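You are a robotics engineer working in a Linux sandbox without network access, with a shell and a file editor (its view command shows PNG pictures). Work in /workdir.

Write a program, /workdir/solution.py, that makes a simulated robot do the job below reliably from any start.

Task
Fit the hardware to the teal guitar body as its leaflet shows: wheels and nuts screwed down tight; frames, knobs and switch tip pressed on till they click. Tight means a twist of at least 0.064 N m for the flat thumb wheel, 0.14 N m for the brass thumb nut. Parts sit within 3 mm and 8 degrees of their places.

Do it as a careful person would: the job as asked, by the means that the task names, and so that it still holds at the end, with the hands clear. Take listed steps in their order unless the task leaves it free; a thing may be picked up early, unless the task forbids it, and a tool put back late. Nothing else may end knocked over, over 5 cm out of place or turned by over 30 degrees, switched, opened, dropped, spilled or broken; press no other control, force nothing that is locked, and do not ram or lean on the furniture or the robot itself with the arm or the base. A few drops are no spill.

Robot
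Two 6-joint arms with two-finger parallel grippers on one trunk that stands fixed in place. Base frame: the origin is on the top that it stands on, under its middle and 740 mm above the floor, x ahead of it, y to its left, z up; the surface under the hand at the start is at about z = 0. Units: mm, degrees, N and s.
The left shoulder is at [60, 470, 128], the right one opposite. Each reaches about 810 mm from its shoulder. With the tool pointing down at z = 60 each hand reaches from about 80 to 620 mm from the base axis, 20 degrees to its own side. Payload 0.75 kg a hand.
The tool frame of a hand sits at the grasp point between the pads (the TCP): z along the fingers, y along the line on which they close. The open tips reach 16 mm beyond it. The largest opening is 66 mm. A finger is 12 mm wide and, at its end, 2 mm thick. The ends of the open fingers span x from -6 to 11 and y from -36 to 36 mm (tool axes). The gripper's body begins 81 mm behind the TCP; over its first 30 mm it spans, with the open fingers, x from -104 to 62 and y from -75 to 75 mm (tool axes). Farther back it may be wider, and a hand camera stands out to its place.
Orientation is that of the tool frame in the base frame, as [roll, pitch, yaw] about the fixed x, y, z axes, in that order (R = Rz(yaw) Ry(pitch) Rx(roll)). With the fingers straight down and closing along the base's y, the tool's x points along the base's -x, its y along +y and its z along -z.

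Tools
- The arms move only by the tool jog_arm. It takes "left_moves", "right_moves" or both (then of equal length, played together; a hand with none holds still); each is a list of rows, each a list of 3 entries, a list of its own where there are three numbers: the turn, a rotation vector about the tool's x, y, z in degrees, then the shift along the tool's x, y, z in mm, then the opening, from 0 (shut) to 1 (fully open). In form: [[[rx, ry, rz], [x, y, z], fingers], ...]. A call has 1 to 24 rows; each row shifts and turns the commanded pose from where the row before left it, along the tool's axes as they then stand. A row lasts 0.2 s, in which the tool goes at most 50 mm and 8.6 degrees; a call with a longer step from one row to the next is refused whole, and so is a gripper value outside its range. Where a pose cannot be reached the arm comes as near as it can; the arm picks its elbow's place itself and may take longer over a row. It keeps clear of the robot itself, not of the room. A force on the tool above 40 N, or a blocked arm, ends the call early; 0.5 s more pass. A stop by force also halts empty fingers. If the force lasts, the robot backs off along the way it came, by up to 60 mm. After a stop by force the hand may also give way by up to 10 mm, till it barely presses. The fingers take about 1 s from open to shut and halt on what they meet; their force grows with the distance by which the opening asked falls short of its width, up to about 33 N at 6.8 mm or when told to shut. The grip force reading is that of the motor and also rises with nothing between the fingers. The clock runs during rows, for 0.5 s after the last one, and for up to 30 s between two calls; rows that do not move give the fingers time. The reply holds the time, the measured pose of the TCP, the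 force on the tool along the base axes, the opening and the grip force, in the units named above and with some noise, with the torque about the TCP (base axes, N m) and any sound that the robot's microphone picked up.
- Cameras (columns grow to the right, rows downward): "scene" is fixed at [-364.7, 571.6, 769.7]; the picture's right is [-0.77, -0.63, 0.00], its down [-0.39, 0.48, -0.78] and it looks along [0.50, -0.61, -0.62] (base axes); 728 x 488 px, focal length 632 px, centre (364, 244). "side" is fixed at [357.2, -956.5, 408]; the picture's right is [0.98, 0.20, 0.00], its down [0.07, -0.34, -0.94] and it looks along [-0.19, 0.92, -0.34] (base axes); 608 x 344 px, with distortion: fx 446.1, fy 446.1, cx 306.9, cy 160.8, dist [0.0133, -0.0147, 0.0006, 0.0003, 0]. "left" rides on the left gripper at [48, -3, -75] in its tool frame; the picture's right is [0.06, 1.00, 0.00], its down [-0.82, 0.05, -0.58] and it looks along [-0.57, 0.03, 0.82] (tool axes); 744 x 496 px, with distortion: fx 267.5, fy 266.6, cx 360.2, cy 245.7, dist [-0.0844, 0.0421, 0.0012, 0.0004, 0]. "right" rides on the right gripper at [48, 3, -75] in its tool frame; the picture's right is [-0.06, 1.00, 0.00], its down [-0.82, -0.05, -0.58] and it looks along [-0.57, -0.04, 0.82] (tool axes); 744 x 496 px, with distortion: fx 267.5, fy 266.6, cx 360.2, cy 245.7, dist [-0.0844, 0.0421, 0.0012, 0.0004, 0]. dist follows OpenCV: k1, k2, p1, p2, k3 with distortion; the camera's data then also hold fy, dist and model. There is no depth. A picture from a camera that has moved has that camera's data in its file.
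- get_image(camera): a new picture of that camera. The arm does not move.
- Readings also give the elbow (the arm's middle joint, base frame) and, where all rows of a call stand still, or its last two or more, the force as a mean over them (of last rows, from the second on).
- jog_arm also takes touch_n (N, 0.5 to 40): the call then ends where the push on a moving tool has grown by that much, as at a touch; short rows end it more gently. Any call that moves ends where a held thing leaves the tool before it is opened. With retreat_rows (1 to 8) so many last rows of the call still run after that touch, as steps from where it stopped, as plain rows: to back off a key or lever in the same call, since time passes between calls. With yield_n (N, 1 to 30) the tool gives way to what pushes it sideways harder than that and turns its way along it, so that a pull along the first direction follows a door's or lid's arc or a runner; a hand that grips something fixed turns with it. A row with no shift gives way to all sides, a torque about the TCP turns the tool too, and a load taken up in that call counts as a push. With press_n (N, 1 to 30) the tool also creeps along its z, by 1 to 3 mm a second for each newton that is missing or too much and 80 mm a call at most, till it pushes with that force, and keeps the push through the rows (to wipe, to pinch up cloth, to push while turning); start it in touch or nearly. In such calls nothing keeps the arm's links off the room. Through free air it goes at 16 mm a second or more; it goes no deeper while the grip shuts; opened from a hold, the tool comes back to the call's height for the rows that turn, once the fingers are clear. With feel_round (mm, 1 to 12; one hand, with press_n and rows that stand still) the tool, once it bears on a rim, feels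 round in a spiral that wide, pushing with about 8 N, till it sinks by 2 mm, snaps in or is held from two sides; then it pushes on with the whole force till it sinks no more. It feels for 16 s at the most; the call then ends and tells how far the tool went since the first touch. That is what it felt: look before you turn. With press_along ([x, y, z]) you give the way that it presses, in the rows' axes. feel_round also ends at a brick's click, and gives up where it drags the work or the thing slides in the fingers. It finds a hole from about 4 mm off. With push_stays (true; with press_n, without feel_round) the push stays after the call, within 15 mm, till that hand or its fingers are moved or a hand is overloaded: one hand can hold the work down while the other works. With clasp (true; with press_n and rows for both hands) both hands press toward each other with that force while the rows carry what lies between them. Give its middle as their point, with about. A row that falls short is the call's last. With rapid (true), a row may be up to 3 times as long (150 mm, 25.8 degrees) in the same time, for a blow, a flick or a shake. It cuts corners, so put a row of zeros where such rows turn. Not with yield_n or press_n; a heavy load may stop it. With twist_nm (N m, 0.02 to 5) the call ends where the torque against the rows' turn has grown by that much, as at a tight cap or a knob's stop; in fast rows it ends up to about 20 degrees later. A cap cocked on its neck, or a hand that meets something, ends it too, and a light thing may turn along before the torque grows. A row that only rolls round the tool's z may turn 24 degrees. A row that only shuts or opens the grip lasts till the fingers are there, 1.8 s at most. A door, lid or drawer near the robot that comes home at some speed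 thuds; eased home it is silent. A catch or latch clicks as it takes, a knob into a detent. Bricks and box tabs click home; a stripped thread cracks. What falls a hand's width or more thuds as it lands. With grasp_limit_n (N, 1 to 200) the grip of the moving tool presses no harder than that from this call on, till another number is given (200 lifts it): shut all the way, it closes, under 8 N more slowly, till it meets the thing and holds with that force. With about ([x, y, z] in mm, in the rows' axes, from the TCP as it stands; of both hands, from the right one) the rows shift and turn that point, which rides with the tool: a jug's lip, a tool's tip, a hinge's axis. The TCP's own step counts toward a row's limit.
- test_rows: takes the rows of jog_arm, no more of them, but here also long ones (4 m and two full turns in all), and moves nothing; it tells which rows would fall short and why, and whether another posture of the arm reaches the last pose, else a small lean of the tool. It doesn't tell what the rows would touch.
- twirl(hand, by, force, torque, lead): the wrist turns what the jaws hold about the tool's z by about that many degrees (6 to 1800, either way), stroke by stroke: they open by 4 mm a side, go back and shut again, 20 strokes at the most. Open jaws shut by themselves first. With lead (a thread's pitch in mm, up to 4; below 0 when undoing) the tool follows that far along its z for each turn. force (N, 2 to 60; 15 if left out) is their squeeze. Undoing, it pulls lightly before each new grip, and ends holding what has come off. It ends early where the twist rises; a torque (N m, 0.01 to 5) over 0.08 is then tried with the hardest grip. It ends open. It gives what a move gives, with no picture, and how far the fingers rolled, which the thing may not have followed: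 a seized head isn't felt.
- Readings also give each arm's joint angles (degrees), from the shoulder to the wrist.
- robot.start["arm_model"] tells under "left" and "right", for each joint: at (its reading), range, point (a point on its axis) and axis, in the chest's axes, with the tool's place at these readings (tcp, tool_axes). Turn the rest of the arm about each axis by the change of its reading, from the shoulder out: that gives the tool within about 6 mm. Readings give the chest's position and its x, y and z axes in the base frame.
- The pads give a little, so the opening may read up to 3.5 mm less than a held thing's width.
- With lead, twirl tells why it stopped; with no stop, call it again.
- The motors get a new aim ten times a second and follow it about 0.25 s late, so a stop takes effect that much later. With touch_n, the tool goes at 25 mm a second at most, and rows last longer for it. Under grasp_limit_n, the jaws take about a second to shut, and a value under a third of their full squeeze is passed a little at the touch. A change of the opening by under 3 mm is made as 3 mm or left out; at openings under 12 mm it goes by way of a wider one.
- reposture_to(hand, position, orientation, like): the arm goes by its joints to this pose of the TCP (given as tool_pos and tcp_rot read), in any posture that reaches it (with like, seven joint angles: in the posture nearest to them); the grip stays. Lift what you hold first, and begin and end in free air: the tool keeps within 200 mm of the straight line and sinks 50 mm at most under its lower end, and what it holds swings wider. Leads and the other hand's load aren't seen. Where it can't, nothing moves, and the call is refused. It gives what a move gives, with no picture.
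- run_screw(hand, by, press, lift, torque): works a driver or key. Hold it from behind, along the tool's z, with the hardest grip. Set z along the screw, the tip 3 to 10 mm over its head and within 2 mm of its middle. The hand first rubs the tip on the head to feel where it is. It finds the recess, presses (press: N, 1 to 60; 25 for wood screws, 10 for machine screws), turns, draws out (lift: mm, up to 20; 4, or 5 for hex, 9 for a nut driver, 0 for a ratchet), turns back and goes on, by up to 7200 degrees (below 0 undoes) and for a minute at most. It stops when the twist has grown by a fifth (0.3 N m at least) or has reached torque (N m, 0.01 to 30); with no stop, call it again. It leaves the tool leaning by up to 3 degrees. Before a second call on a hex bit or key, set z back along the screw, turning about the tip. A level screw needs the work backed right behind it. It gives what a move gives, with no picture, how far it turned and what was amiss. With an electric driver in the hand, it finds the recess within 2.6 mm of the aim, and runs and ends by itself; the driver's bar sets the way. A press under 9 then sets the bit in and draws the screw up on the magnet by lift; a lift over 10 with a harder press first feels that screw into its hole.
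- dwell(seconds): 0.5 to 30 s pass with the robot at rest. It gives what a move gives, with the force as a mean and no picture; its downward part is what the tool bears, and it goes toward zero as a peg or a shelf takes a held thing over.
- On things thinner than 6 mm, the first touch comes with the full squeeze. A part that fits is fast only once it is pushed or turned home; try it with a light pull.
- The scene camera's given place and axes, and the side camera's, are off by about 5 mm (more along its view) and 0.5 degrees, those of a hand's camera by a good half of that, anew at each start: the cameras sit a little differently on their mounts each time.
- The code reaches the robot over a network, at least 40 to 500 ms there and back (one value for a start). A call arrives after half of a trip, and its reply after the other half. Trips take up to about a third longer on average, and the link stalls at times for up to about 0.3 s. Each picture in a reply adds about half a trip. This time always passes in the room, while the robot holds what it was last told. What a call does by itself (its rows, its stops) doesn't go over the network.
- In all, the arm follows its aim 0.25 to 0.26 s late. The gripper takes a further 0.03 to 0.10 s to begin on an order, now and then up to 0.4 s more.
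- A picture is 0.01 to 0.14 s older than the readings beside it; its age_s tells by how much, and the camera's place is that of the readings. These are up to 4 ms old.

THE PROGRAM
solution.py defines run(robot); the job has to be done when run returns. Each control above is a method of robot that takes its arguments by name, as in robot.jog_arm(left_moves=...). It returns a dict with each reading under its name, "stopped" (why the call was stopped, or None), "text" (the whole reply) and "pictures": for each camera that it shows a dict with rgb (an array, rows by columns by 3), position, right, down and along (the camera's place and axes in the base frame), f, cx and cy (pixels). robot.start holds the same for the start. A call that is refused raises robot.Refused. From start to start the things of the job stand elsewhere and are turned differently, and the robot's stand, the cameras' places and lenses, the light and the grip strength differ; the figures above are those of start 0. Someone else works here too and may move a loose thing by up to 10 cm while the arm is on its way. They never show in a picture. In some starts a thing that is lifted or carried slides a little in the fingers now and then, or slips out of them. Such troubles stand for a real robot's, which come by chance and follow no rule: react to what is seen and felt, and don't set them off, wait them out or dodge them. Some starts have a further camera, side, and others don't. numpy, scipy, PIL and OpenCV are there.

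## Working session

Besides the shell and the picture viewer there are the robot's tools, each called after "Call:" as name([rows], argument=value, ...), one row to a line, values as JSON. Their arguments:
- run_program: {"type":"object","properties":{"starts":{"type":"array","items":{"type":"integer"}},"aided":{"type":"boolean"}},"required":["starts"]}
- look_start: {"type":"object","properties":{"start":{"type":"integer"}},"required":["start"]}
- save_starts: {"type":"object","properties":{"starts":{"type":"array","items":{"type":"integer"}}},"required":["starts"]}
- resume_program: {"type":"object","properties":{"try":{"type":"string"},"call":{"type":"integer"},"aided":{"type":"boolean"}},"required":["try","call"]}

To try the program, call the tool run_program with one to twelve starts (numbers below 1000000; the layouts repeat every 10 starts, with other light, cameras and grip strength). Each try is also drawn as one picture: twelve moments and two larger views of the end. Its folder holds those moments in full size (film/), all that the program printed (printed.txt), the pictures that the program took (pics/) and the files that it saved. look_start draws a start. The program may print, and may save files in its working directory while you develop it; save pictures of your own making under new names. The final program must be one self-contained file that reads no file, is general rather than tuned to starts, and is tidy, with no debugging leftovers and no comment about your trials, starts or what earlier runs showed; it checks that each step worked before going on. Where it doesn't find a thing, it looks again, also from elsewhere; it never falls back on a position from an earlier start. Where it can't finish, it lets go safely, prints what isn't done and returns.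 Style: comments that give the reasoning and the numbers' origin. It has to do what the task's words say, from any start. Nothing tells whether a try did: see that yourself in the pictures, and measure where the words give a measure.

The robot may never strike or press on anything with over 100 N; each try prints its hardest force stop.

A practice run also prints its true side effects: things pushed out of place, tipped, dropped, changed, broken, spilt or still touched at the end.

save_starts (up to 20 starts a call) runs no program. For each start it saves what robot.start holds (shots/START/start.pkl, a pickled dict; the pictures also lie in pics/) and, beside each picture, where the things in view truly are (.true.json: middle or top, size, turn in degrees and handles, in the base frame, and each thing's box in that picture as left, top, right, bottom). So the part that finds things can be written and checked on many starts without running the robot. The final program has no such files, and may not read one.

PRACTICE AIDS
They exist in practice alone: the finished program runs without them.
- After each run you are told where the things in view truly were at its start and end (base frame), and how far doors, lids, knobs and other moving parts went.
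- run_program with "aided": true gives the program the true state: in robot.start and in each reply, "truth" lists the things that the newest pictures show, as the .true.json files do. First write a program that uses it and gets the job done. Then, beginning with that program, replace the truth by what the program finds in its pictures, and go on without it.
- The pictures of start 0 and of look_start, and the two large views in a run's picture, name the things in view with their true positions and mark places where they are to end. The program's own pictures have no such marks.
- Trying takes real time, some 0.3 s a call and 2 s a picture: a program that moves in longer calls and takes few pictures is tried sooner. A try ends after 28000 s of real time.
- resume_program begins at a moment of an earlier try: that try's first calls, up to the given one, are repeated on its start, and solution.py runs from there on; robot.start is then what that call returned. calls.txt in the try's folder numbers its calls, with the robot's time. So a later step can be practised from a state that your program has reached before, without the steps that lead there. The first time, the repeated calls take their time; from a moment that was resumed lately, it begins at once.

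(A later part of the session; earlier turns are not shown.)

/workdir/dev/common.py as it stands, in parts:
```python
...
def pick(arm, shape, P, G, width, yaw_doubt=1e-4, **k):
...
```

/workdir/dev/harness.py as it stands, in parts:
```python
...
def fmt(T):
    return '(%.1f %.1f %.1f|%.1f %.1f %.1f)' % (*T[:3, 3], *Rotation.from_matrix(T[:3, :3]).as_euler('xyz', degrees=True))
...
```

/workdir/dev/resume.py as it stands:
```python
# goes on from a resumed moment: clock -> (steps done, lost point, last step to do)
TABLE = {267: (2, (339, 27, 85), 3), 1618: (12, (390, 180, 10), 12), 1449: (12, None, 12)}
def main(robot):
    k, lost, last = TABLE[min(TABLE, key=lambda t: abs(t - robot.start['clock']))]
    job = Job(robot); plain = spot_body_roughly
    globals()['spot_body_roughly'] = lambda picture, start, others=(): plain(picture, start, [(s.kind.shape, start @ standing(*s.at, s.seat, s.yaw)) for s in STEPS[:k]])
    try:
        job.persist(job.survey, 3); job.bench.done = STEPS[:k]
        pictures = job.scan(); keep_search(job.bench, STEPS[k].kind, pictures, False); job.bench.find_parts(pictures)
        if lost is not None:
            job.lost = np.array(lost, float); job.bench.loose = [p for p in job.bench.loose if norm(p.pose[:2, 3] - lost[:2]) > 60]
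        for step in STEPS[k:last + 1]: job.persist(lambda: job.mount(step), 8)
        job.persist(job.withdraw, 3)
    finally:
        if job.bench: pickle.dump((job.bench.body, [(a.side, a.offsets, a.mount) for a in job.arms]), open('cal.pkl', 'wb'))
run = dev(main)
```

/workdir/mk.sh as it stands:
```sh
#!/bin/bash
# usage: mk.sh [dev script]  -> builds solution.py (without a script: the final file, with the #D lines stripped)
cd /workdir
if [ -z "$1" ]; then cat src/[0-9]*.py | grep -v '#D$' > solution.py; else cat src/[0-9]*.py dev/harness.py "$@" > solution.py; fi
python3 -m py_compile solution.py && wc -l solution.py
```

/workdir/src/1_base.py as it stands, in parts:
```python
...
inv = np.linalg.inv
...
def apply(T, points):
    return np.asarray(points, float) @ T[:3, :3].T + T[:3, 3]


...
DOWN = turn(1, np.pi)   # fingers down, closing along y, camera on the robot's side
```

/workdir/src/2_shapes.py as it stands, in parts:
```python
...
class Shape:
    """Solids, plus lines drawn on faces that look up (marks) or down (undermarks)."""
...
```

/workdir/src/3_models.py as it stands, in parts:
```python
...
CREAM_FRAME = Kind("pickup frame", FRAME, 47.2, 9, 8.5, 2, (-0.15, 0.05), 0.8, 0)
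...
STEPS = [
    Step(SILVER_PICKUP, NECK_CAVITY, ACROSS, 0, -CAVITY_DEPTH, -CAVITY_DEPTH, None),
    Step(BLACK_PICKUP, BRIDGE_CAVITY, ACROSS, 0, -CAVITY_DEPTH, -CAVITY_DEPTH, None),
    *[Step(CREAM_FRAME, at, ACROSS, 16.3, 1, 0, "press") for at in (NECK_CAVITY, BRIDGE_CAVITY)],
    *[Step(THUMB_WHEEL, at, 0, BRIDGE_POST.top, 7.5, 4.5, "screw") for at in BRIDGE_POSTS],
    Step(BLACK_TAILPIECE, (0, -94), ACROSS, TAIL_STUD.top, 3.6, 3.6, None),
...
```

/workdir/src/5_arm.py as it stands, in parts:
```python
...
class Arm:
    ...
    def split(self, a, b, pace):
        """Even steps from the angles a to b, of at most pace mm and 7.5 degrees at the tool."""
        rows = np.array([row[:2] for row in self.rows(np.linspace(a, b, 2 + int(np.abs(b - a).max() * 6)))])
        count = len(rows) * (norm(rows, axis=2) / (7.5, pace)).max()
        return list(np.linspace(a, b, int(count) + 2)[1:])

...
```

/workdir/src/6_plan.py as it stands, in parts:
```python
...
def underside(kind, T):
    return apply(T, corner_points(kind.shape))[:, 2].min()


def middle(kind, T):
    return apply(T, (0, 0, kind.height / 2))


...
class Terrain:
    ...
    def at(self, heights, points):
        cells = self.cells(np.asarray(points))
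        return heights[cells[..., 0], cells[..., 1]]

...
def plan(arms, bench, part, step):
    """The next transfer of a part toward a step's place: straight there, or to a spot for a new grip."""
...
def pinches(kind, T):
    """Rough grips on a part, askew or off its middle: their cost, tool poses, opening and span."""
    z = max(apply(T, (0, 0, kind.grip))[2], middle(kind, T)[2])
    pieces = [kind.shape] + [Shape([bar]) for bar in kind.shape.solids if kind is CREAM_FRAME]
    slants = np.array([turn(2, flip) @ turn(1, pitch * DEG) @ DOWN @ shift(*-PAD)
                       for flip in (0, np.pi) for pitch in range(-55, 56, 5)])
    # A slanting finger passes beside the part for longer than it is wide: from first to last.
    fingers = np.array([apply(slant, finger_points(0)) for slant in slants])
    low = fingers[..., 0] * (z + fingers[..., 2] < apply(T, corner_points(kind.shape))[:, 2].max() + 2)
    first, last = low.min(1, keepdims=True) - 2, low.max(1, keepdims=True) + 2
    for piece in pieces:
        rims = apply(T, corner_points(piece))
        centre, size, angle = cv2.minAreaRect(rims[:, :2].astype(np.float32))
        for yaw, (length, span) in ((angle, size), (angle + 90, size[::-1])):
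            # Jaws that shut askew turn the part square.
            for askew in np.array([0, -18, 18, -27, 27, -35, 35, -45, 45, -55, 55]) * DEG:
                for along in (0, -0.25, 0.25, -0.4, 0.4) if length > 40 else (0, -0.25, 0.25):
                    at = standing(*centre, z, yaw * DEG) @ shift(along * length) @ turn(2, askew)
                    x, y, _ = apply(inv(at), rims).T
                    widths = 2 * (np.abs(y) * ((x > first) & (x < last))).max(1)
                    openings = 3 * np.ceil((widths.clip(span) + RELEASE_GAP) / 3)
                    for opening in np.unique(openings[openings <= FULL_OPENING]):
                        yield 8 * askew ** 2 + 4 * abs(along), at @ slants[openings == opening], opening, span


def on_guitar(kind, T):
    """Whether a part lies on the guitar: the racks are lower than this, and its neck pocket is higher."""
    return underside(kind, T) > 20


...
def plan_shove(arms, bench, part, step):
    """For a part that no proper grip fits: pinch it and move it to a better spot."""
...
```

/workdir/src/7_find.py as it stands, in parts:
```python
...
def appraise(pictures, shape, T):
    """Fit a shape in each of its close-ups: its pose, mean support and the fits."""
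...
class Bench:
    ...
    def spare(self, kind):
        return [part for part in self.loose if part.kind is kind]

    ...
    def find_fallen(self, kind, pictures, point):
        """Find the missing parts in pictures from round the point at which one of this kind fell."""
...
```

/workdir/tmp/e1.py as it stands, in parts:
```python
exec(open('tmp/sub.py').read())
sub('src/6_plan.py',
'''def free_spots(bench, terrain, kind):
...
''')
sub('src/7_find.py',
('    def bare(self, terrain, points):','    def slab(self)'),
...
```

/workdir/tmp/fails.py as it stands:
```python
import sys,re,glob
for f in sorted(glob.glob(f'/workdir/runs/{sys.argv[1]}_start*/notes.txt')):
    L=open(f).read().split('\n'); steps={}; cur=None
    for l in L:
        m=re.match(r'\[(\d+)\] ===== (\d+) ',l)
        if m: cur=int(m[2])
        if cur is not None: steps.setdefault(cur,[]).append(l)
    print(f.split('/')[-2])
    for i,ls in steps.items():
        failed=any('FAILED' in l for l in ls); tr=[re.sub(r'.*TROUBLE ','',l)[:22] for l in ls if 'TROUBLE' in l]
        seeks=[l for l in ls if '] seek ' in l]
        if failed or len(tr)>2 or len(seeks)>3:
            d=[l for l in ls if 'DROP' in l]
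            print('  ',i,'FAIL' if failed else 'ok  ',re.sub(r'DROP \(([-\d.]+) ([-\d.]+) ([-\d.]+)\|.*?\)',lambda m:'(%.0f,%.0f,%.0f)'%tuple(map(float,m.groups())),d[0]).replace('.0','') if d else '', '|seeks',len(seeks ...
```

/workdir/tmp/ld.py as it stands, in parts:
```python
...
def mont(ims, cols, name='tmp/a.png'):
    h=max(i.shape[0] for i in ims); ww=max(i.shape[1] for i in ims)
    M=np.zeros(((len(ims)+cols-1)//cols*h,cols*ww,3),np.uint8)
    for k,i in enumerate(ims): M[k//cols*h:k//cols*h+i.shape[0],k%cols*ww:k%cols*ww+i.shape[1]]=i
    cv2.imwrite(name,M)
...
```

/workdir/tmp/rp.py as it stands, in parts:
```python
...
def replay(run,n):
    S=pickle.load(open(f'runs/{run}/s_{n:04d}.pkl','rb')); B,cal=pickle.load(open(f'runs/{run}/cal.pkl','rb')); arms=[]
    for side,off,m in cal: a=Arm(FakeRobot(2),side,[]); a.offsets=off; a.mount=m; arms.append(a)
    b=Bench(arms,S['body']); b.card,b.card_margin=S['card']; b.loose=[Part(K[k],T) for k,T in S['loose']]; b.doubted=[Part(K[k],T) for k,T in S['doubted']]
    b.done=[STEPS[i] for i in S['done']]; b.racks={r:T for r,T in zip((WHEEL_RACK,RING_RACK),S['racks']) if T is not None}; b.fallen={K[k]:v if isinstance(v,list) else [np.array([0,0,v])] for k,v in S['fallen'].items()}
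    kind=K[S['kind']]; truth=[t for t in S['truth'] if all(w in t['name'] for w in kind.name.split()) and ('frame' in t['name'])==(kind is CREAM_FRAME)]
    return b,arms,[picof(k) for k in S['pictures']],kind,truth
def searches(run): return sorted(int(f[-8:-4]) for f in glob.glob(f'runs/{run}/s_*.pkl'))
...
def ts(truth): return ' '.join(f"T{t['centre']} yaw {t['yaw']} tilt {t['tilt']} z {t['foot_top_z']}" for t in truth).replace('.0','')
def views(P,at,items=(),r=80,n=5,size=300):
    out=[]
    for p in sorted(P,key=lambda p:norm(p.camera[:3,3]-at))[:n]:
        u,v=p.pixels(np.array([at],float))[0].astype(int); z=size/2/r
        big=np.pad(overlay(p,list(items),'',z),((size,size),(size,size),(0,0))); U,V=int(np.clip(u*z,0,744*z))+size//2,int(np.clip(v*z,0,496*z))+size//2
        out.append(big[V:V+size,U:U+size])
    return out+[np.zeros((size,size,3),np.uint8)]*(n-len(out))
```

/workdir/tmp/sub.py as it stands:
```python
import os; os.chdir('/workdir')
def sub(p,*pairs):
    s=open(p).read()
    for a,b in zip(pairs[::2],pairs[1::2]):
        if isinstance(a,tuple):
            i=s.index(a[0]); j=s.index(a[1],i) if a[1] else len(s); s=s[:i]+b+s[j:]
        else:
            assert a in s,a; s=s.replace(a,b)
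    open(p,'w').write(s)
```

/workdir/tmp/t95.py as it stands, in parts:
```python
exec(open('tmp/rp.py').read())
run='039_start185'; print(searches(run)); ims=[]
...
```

```bash
cd /workdir; python3 tmp/fails.py 040; grep -n "DROP\|TROUBLE\|plan \|seek\|FAILED" runs/040_start190/notes.txt | tail -14 | cut -c1-260; echo; grep -n "DROP\|TROUBLE\|plan \|seek\|FAILED" runs/040_start193/notes.txt | cut -c1-200 | tail -42; echo;  grep -B6 "TROUBLE stop" runs/040_start195/notes.txt | cut -c1-220
```

```text
040_start190
   3 FAIL [459] (339,52,130) T[340, 28] yaw -90 tilt 0 z [42, 51] |seeks 1 | it lies where no hand 
040_start191
040_start192
040_start193
   0 ok   [178] (249,79,158) T[201, 149] yaw -118 tilt 90 z [2, 40] |seeks 10 | dropped;stopped in row 5 (left
   1 ok   [525] (340,60,153) T[339, 27] yaw 90 tilt 0 z [24, 58] |seeks 8 | stopped in row 6 (left;stopped in row 6 (left;stopped in row 5 (left
040_start194
040_start195
040_start196
   0 ok    |seeks 4 | it has turned in the f
040_start197
127:[290] plan black pickup right 21.0 (377.2 -20.9 60.5|-170.4 -89.7 -66.1) tool (378.1 -40.7 67.8|-0.4 40.1 -146.7) regrip (524.7 -428.5 34.8|-90.0 0.0 60.0)
138:[319] plan black pickup right 10.3 (524.7 -430.0 34.8|-90.0 0.0 60.0) tool (495.6 -413.3 45.5|0.0 -45.0 -30.0) regrip (510.0 -420.0 0.0|0.0 0.0 -30.0)
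149:[347] plan black pickup right 0.0 (509.9 -420.2 0.0|0.0 0.0 -30.0) tool (511.4 -417.6 39.2|0.0 -0.0 60.0) fit 
169:[376] plan pickup frame left 1.0 (311.6 325.1 -0.3|-0.2 0.0 111.7) tool (314.3 326.2 20.5|-0.0 -0.2 21.7) fit 
175:[391] DROP (360.7 99.0 125.0|0.6 -0.2 5.0) T[366.0, 197.0] yaw -77.0 tilt 3 z [2.0, 15.0]
176:[391] TROUBLE dropped
193:[410] seek pickup frame ['(191.5 275.9 -0.6|-0.2 0.1 118.8)', '(360.7 194.8 1.5|-1.1 -0.5 103.4)'] T[195.0, 278.0] yaw -61.0 tilt 0 z [0.0, 9.0] T[366.0, 197.0] yaw -77.0 tilt 3 z [2.0, 15.0]
194:[412] plan pickup frame left 1.1 (360.7 194.8 1.5|-1.1 -0.5 103.4) tool (363.3 195.2 22.3|0.5 -1.1 13.4) fit 
219:[445] plan pickup frame left 3.2 (191.5 275.9 -0.6|-0.2 0.1 118.8) tool (197.5 279.3 18.4|-0.1 19.8 28.7) fit 
224:[459] DROP (339.1 52.5 130.2|5.0 4.8 -112.9) T[340.0, 28.0] yaw -90.0 tilt 0 z [42.0, 51.0]
225:[459] TROUBLE dropped
237:[478] seek pickup frame ['(334.3 97.1 31.3|16.1 1.9 175.0)'] T[340.0, 102.0] yaw 175.0 tilt 17 z [19.0, 55.0] T[340.0, 28.0] yaw -90.0 tilt 0 z [42.0, 51.0]
241:[538] TROUBLE it lies where no hand can take it
242:[538] FAILED it lies where no hand can take it

219:[392] plan silver pickup left 13.3 (311.6 300.0 32.4|90.4 -0.1 90.5) tool (341.7 300.3 44.4|0.1 0.4 0.5) regrip (313.0 420.0 34.8|-90.0 -0.0 -90.0)
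226:[405] TROUBLE stopped in row 5 (left hand): the held thing left the tool
241:[424] seek silver pickup ['(331.4 300.4 31.3|179.8 0.1 -83.7)'] T[328.0, 308.0] yaw -83.0 tilt 180 z [0.0, 34.0] T[259.0, 302.0] yaw -7.0 tilt 0 z [0.0, 34.0]
242:[425] plan silver pickup left 23.0 (331.4 300.4 31.3|179.8 0.1 -83.7) tool (336.8 301.0 20.1|-0.2 -40.2 -173.6) regrip (315.3 291.5 34.8|90.0 0.0 120.0)
252:[450] plan silver pickup left 11.7 (313.9 292.3 34.8|90.0 0.0 120.0) tool (346.1 310.8 42.2|-0.0 40.0 30.0) regrip (510.0 360.0 0.0|0.0 0.0 0.0)
263:[477] plan silver pickup left 0.1 (510.9 358.8 0.0|0.0 0.0 0.0) tool (510.9 355.8 39.2|0.0 -0.0 -90.0) fit 
284:[511] plan black pickup left 2.5 (261.0 295.6 -0.0|0.1 0.1 173.0) tool (260.1 288.7 37.4|0.2 19.9 -96.9) fit 
289:[525] DROP (339.9 60.3 152.9|-0.2 17.4 -146.1) T[339.0, 27.0] yaw 90.0 tilt 0 z [24.0, 58.0]
290:[525] TROUBLE dropped
305:[544] seek black pickup ['(382.2 184.1 33.3|-178.4 -0.2 -148.8)'] T[339.0, 27.0] yaw 90.0 tilt 0 z [24.0, 58.0] T[382.0, 190.0] yaw -149.0 tilt 177 z [0.0, 38.0]
306:[545] plan black pickup left 25.5 (382.2 184.1 33.3|-178.4 -0.2 -148.8) tool (377.5 191.7 16.2|0.3 36.6 121.4) regrip (330.0 283.0 34.8|-90.0 0.0 0.0)
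313:[558] TROUBLE stopped in row 6 (left hand): the held thing left the tool
333:[577] seek black pickup ['(379.1 185.8 34.7|-179.4 -0.9 -131.4)'] T[339.0, 27.0] yaw 90.0 tilt 0 z [24.0, 58.0] T[378.0, 192.0] yaw -131.0 tilt 177 z [0.0, 37.0]
334:[579] plan black pickup left 0.0 (379.1 185.8 34.7|-179.4 -0.9 -131.4) tool (381.3 183.5 29.9|-0.0 -0.0 -41.4) shove (339.1 165.8 34.7|-179.4 -0.9 -131.4)
353:[608] seek black pickup ['(353.6 182.8 18.4|30.6 -90.0 17.9)'] T[339.0, 27.0] yaw 90.0 tilt 0 z [24.0, 58.0] T[343.0, 178.0] yaw -131.0 tilt 180 z [2.0, 36.0]
354:[609] plan black pickup left 25.6 (353.6 182.8 18.4|30.6 -90.0 17.9) tool (336.8 175.0 28.6|-0.0 -50.0 -41.4) regrip (524.7 428.5 34.8|-90.0 -0.0 120.0)
363:[635] plan black pickup left 12.7 (523.9 428.4 34.8|-90.0 -0.0 120.0) tool (494.8 411.7 45.5|0.0 -45.0 30.0) regrip (330.0 420.0 0.0|0.0 0.0 -90.0)
375:[652] seek black pickup ['(496.6 438.8 35.5|89.5 0.3 30.9)'] T[339.0, 27.0] yaw 90.0 tilt 0 z [24.0, 58.0] T[500.0, 432.0] yaw -148.0 tilt 90 z [0.0, 70.0]
376:[653] plan black pickup left 12.7 (496.6 438.8 35.5|89.5 0.3 30.9) tool (513.9 410.1 46.5|0.4 -44.5 120.6) regrip (330.0 420.0 0.0|0.0 0.0 -90.0)
388:[672] seek black pickup ['(496.4 438.9 35.5|89.7 0.3 31.1)'] T[339.0, 27.0] yaw 90.0 tilt 0 z [24.0, 58.0] T[500.0, 432.0] yaw -148.0 tilt 90 z [0.0, 70.0]
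389:[673] plan black pickup left 12.8 (496.4 438.9 35.5|89.7 0.3 31.1) tool (515.9 406.6 42.2|-0.4 44.7 -59.2) regrip (510.0 360.0 0.0|0.0 0.0 0.0)
399:[700] plan black pickup left 2.5 (510.7 359.7 0.0|0.0 0.0 0.0) tool (510.7 352.7 37.4|0.0 20.0 -90.0) fit 
415:[718] seek black pickup ['(511.3 358.4 33.8|179.9 -0.7 179.7)'] T[339.0, 27.0] yaw 90.0 tilt 0 z [24.0, 58.0] T[507.0, 367.0] yaw 0.0 tilt 180 z [0.0, 34.0]
416:[719] plan black pickup left 23.5 (511.3 358.4 33.8|179.9 -0.7 179.7) tool (511.1 352.9 20.4|0.9 -40.1 89.2) regrip (261.5 285.3 34.8|90.0 0.0 150.0)
425:[745] plan black pickup left 12.8 (262.8 282.2 34.8|90.0 0.0 150.0) tool (279.5 311.3 45.5|0.0 -45.0 -120.0) regrip (330.0 420.0 0.0|0.0 0.0 -90.0)
432:[759] TROUBLE stopped in row 6 (left hand): the held thing left the tool
445:[778] seek black pickup ['(253.0 296.2 0.5|-0.1 0.1 157.8)'] T[339.0, 27.0] yaw 90.0 tilt 0 z [24.0, 58.0] T[250.0, 303.0] yaw 158.0 tilt 0 z [0.0, 34.0]
446:[779] plan black pickup left 2.5 (253.0 296.2 0.5|-0.1 0.1 157.8) tool (250.2 289.7 37.9|0.1 20.1 -112.1) fit 
452:[790] TROUBLE stopped in row 5 (left hand): the held thing left the tool
465:[809] seek black pickup ['(251.6 295.0 0.2|0.3 -0.0 153.1)'] T[339.0, 27.0] yaw 90.0 tilt 0 z [24.0, 58.0] T[249.0, 302.0] yaw 153.0 tilt 0 z [0.0, 34.0]
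466:[810] plan black pickup left 2.5 (251.6 295.0 0.2|0.3 -0.0 153.1) tool (248.5 289.0 37.7|-0.1 19.7 -116.9) fit 
486:[845] plan pickup frame left 1.0 (568.6 270.3 1.5|-0.7 0.0 83.5) tool (571.4 270.0 22.2|-0.0 -0.7 -6.5) fit 
492:[860] DROP (310.8 359.4 221.3|-0.8 -1.3 0.7) T[337.0, 366.0] yaw 91.0 tilt 0 z [0.0, 9.0]
493:[860] TROUBLE dropped
510:[879] seek pickup frame ['(341.5 245.0 0.4|-0.1 0.2 99.3)', '(341.6 359.0 0.8|-0.5 -0.3 91.3)'] T[341.0, 252.0] yaw -80.0 tilt 0 z [0.0, 9.0] T[337.0, 366.0] yaw 91.0 tilt 0 z [0.0, 9.0]
511:[881] plan pickup frame left 1.0 (341.6 359.0 0.8|-0.5 -0.3 91.3) tool (344.4 358.9 21.5|0.3 -0.5 1.3) fit 
526:[900] TROUBLE stopped in row 7 (left hand): the held thing left the tool
539:[919] plan pickup frame left 3.4 (341.5 245.0 0.4|-0.1 0.2 99.3) tool (348.3 246.2 19.4|-0.2 19.9 9.2) fit 
544:[933] DROP (368.4 3.1 109.9|4.9 11.8 -139.3) T[384.0, 30.0] yaw 150.0 tilt 21 z [42.0, 67.0]
545:[933] TROUBLE dropped
557:[952] seek pickup frame ['(381.0 23.4 50.0|0.1 -20.5 149.7)'] T[384.0, 30.0] yaw 150.0 tilt 21 z [42.0, 67.0] T[340.0, 28.0] yaw 90.0 tilt 0 z [42.0, 51.0]
559:[953] plan pickup frame right 7.0 (381.0 23.4 50.0|0.1 -20.5 149.7) tool (384.5 15.5 71.0|-20.8 9.3 -123.8) fit 

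[422] lowered [ -1.76  -0.93 -15.41] of 15.3 T[339.0, -58.0] yaw -89.0 tilt 1 z [43.0, 53.0]
[423] push 12 [-0.03  0.32 -0.37] [  7.92 -10.37  15.47] 45.9 []
[424] push 16 [-0.05  0.35 -0.29] [ 5.84 -3.57 19.48] 45.9 []
[425] push 20 [-0.04  0.47 -0.3 ] [ 8.45 -5.85 24.05] 45.9 []
[426] push 24 [ 0.01  0.62 -0.13] [ 8.35 -1.67 27.52] 45.9 []
[427]   <  row 3: the force on the tool passed its limit at 40 N (the readings are from after the stop) [cmd=meas]
[427] TROUBLE stopped in row 3 (left hand): the force on the tool passed its limit at 40 N (the readings are from after the stop)
```

```bash
cd /workdir && cat > tmp/e2.py <<'E'
exec(open('tmp/sub.py').read())
sub('src/6_plan.py',
'''    pieces = [kind.shape] + [Shape([bar]) for bar in kind.shape.solids if kind is CREAM_FRAME]
''','''    slope = -T[:2, 2] / T[2, 2] if T[2, 2] > 0.7 else np.zeros(2)   # one that leans is higher at one end
    pieces = [kind.shape] + [Shape([bar]) for bar in kind.shape.solids if kind is CREAM_FRAME]
''',
'''                    x, y, _ = apply(inv(at), rims).T
''','''                    at[2, 3] += slope @ (at[:2, 3] - middle(kind, T)[:2])
                    x, y, _ = apply(inv(at), rims).T
''',
'''    """Whether a part lies on the guitar: the racks are lower than this, and its neck pocket is higher."""
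    return underside(kind, T) > 20''','''    """Whether a part lies on the guitar: on a rack it is at 14 mm at most, in the neck pocket at 19."""
    return underside(kind, T) > 16.5''')
E
python3 tmp/e2.py; cat > tmp/t100.py <<'E'
exec(open('tmp/rp.py').read())
run='040_start190'; n=searches(run)[-1]; b,arms,P,kind,truth=replay(run,n); print(ts(truth))
t=time.time(); b.find_fallen(kind,P,b.fallen[kind][-1]); part=b.spare(kind)[0]; print(fmt(part.pose),underside(kind,part.pose),time.time()-t)
w=plan(arms,b,part,STEPS[3]); print(w.cost)
t=time.time(); w=plan_shove(arms,b,part,STEPS[3]); print(w and (w.arm.side,w.cost,fmt(w.pick@DOWN),w.opening,w.span,fmt(w.goal)),time.time()-t)
mont(views(P,middle(kind,part.pose),[(kind.shape,part.pose)],r=90,n=3,size=400),3)
E
python3 tmp/t100.py | tail -5
```

```text
    rack (427.0 296.5 0.5|-1.0 -0.0 88.5) 0.9 1
    cand pickup frame (334.1 101.1 41.4|0.1 0.1 174.8) 0.73 0.01 0.9 4
(334.3 97.1 31.3|16.1 1.9 175.0) 18.14661739634161 10.981801509857178
inf
('left', np.float64(0.7757892659240605), '(330.3 56.8 62.9|0.0 -0.0 -95.0)', np.float64(57.0), 47.51347732543945, '(210.0 238.7 13.2|16.1 1.9 175.0)') 1.9065885543823242
```

View /workdir/tmp/a.png

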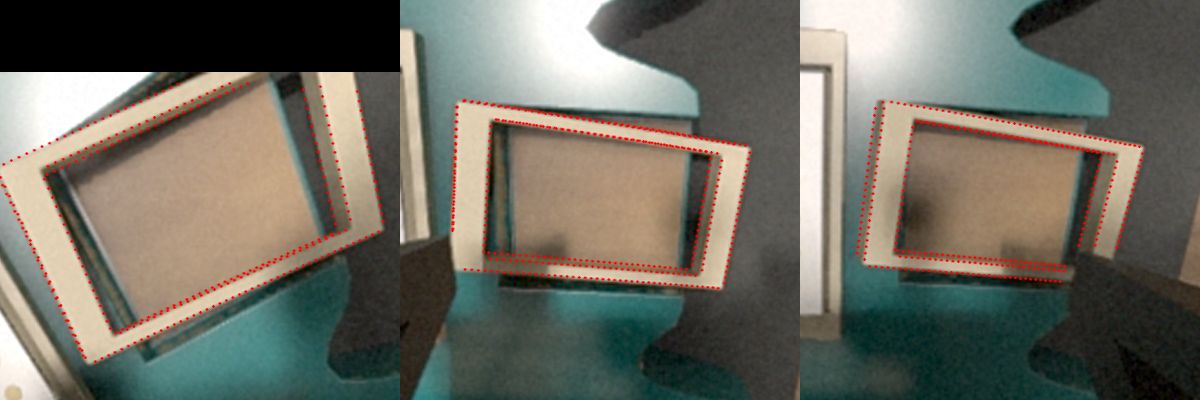

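```bash
cd /workdir && sed -n 457,462p runs/040_start190/calls.txt; python3 - <<'E'
import re
t=[l for l in open('/workdir/runs/040_start190/calls.txt') if l.startswith('459 ')][0].split()[1]
s=open('/workdir/dev/resume.py').read()
s=s.replace('TABLE = {','TABLE = {%s: (3, (339, 52, 120), 3), '%t)
open('/workdir/dev/resume.py','w').write(s)
E
./mk.sh dev/resume.py
```

```text
457 686.8 s jog_arm
458 689.5 s jog_arm
459 689.8 s get_image
460 691.0 s jog_arm
461 692.2 s jog_arm
462 694.9 s jog_arm
2725 solution.py
```

Call:
resume_program(try="040_start190", call=459, aided=true)

```text
start 190: the program ran to its end; ended at 1078 s after 264 calls; force stops 0; side effects: none; picture: runs/041_start190/film.png
truly, at the start (base frame, mm): silver pickup middle [85.0, 195.0, 17.0], turned 68.0 degrees; black pickup middle [299.0, 230.0, 17.0], turned -29.0 degrees; silver bridge middle [535.0, -346.0, 7.0], turned 93.0 degrees; black tailpiece middle [76.0, -309.0, 6.0], turned -106.0 degrees; black switch ring middle [432.0, 236.0, 16.0], turned -91.0 degrees; white pickguard middle [432.0, 341.0, 16.0], turned -91.0 degrees; cream pickup frame middle [195.0, 278.0, 5.0], turned -61.0 degrees; cream pickup frame middle [315.0, 327.0, 5.0], turned -68.0 degrees; flat thumb wheel middle [363.0, -299.0, 15.0], turned -94.0 degrees; brass thumb nut middle [266.0, -422.0, 6.0], turned -98.0 degrees; flat thumb wheel middle [418.0, -302.0, 15.0], turned -94.0 degrees; brass thumb nut middle [332.0, -426.0, 12.0], turned 137.0 degrees; gold guitar knob middle [191.0, -454.0, 8.0], turned -104.0 degrees; gold guitar knob middle [245.0, -258.0, 8.0], turned -179.0 degrees; black guitar knob middle [138.0, -103.0, 8.0], turned 57.0 degrees; black guitar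 knob middle [520.0, -270.0, 8.0], turned 73.0 degrees
truly, at the end (base frame, mm): silver pickup middle [340.0, 28.0, 41.0], turned -90.0 degrees; black pickup middle [340.0, -58.0, 41.0], turned -89.0 degrees; silver bridge middle [535.0, -346.0, 7.0], turned 93.0 degrees; black tailpiece middle [76.0, -309.0, 6.0], turned -106.0 degrees; black switch ring middle [432.0, 236.0, 16.0], turned -91.0 degrees; white pickguard middle [432.0, 341.0, 16.0], turned -91.0 degrees; cream pickup frame middle [340.0, -58.0, 47.0], turned 92.0 degrees; cream pickup frame middle [340.0, 28.0, 47.0], turned -90.0 degrees; flat thumb wheel middle [363.0, -299.0, 15.0], turned -94.0 degrees; brass thumb nut middle [266.0, -422.0, 6.0], turned -98.0 degrees; flat thumb wheel middle [418.0, -302.0, 15.0], turned -94.0 degrees; brass thumb nut middle [332.0, -426.0, 12.0], turned 137.0 degrees; gold guitar knob middle [191.0, -454.0, 8.0], turned -104.0 degrees; gold guitar knob middle [245.0, -258.0, 8.0], turned -179.0 degrees; black guitar knob middle [138.0, -103.0, 8.0], turned 57.0 degrees; black guitar knob middle [520.0, -270.0, 8.0], turned 73.0 degrees
```

```bash
cd /workdir && cat > tmp/t101.py <<'E'
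import re,glob,collections
for d in sorted(glob.glob('/workdir/runs/0[2-4]*')):
    try: L=open(d+'/notes.txt').read().split('\n')
    except: continue
    step=None; out=[]; last=''; lifts=0; shut=0
    for l in L:
        m=re.match(r'\[(\d+)\] +(.*)',l)
        if not m: continue
        t=m[2]
        if t.startswith('====='): step=int(t.split()[1])
        if t.startswith('shut'): lifts+=1; shut=int(m[1])
        if t.startswith('TROUBLE') and 'left the tool' in t: out.append('step%d lift%d +%d calls %s'%(step,lifts,int(m[1])-shut,t[19:25]))
    if out: print(d[-12:],' | '.join(out))
E
python3 tmp/t101.py
```

```text
s/020_start4 step8 lift10 +1 calls row 5 
s/021_start1 step6 lift7 +1 calls row 5 
/023_start30 step1 lift2 +2 calls row 4 
/023_start37 step12 lift16 +18 calls row 5 
/023_start41 step9 lift13 +83 calls row 2 
/024_start32 step8 lift9 +129 calls row 2  | step12 lift14 +19 calls row 5 
/024_start55 step8 lift11 +19 calls row 5 
/024_start58 step12 lift14 +59 calls row 4 
/024_start59 step8 lift10 +18 calls row 5  | step12 lift15 +16 calls row 6 
/024_start60 step12 lift15 +20 calls row 6 
/025_start73 step9 lift10 +1 calls row 5 
/026_start89 step0 lift2 +2 calls row 6 
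/027_start89 step7 lift9 +1 calls row 5 
028_start100 step0 lift1 +1 calls row 5 
028_start101 step7 lift9 +2 calls row 4 
029_start112 step1 lift2 +2 calls row 5 
030_start130 step0 lift1 +2 calls row 5  | step6 lift14 +2 calls row 5 
030_start133 step9 lift19 +2 calls row 9 
030_start136 step9 lift19 +1 calls row 5 
031_start135 step8 lift18 +1 calls row 5 
031_start136 step2 lift5 +3 calls row 9  | step2 lift7 +33 calls row 7 
031_start139 step0 lift2 +1 calls row 5  | step0 lift3 +2 calls row 5 
032_start140 step9 lift11 +2 calls row 4 
032_start142 step1 lift2 +1 calls row 5  | step1 lift3 +2 calls row 9 
033_start153 step0 lift2 +1 calls row 5 
034_start151 step1 lift3 +1 calls row 5 
036_start170 step0 lift1 +1 calls row 5  | step3 lift8 +14 calls row 15 | step10 lift25 +2 calls row 3 
036_start171 step2 lift5 +2 calls row 5 
036_start175 step3 lift8 +3 calls row 6 
036_start177 step9 lift25 +2 calls row 1 
036_start178 step7 lift16 +2 calls row 8 
036_start179 step1 lift7 +1 calls row 5  | step9 lift35 +1 calls row 5  | step10 lift37 +1 calls row 3  | step10 lift38 +1 calls row 3 
040_start193 step0 lift1 +1 calls row 5  | step0 lift6 +3 calls row 5  | step1 lift11 +3 calls row 6  | step1 lift16 +3 calls row 6  | step1 lift17 +1 calls row 5  | step2 lift20 +9 calls row 7 
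040_start196 step0 lift1 +2 calls row 6 
```

```bash
cd /workdir && ./mk.sh && awk 'length>110 {print FILENAME": "FNR": "$0}' solution.py; cat dev/all.py; cat tmp/s.sh
```

```text
2581 solution.py
solution.py: 1945:         rival = max((appraise(pictures, kind.shape, part.pose)[1] / kind.clarity for part in flats), default=0)
def main(robot):
    job = Job(robot)
    try: job.run()
    finally:
        if job.bench: pickle.dump((job.bench.body, [(a.side, a.offsets, a.mount) for a in job.arms]), open('cal.pkl', 'wb'))
run = dev(main)
#!/bin/bash
# compact per-step summary: s.sh RUN
python3 - "$@" <<'P'
import sys,re,glob
for d in sorted(glob.glob(f'/workdir/runs/{sys.argv[1]}*')):
    out=[]; cur=None; L=open(d+'/notes.txt').read().split('\n')
    for l in L:
        m=re.match(r'\[(\d+)\] +(.*)',l)
        if not m:
            if 'Error' in l or 'Trouble:' in l: out.append(' !!'+l[:150])
            continue
        n,t=m.groups(); w=t.split()
        if w[0]=='=====': out.append(f' |{w[1]}' if w[1]!=cur else ''); cur=w[1]
        elif w[0]=='TROUBLE': out.append(f' @{n}!{re.sub(r"stopped in row .*?: ","",t[8:])[:28]}!')
        elif w[0] in('felt','reset','seek','shoved'): out.append({'felt':'f','reset':'r','seek':'s','shoved':'V'}[w[0]])
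        elif t.startswith('put down'): out.append('P')
        elif w[0]=='missing' and w[1]!='[]': out.append(' '+t)
        elif w[0]=='real': out.append(' '+t)
        elif w[0]=='REFUSED': out.append(' REFUSED')
    print(d.split('/')[-1]+':'+''.join(out))
P
```

```bash
cd /workdir && cat > tmp/e3.py <<'E'
exec(open('tmp/sub.py').read())
sub('src/7_find.py',
'''        rival = max((appraise(pictures, kind.shape, part.pose)[1] / kind.clarity for part in flats), default=0)
''','''        rival = max([0] + [appraise(pictures, kind.shape, part.pose)[1] / kind.clarity for part in flats])
''')
E
python3 tmp/e3.py; ./mk.sh && awk 'length>110' solution.py; ./mk.sh dev/all.py; cat > tmp/end.py <<'E'
E
```

```text
2581 solution.py
2715 solution.py
```

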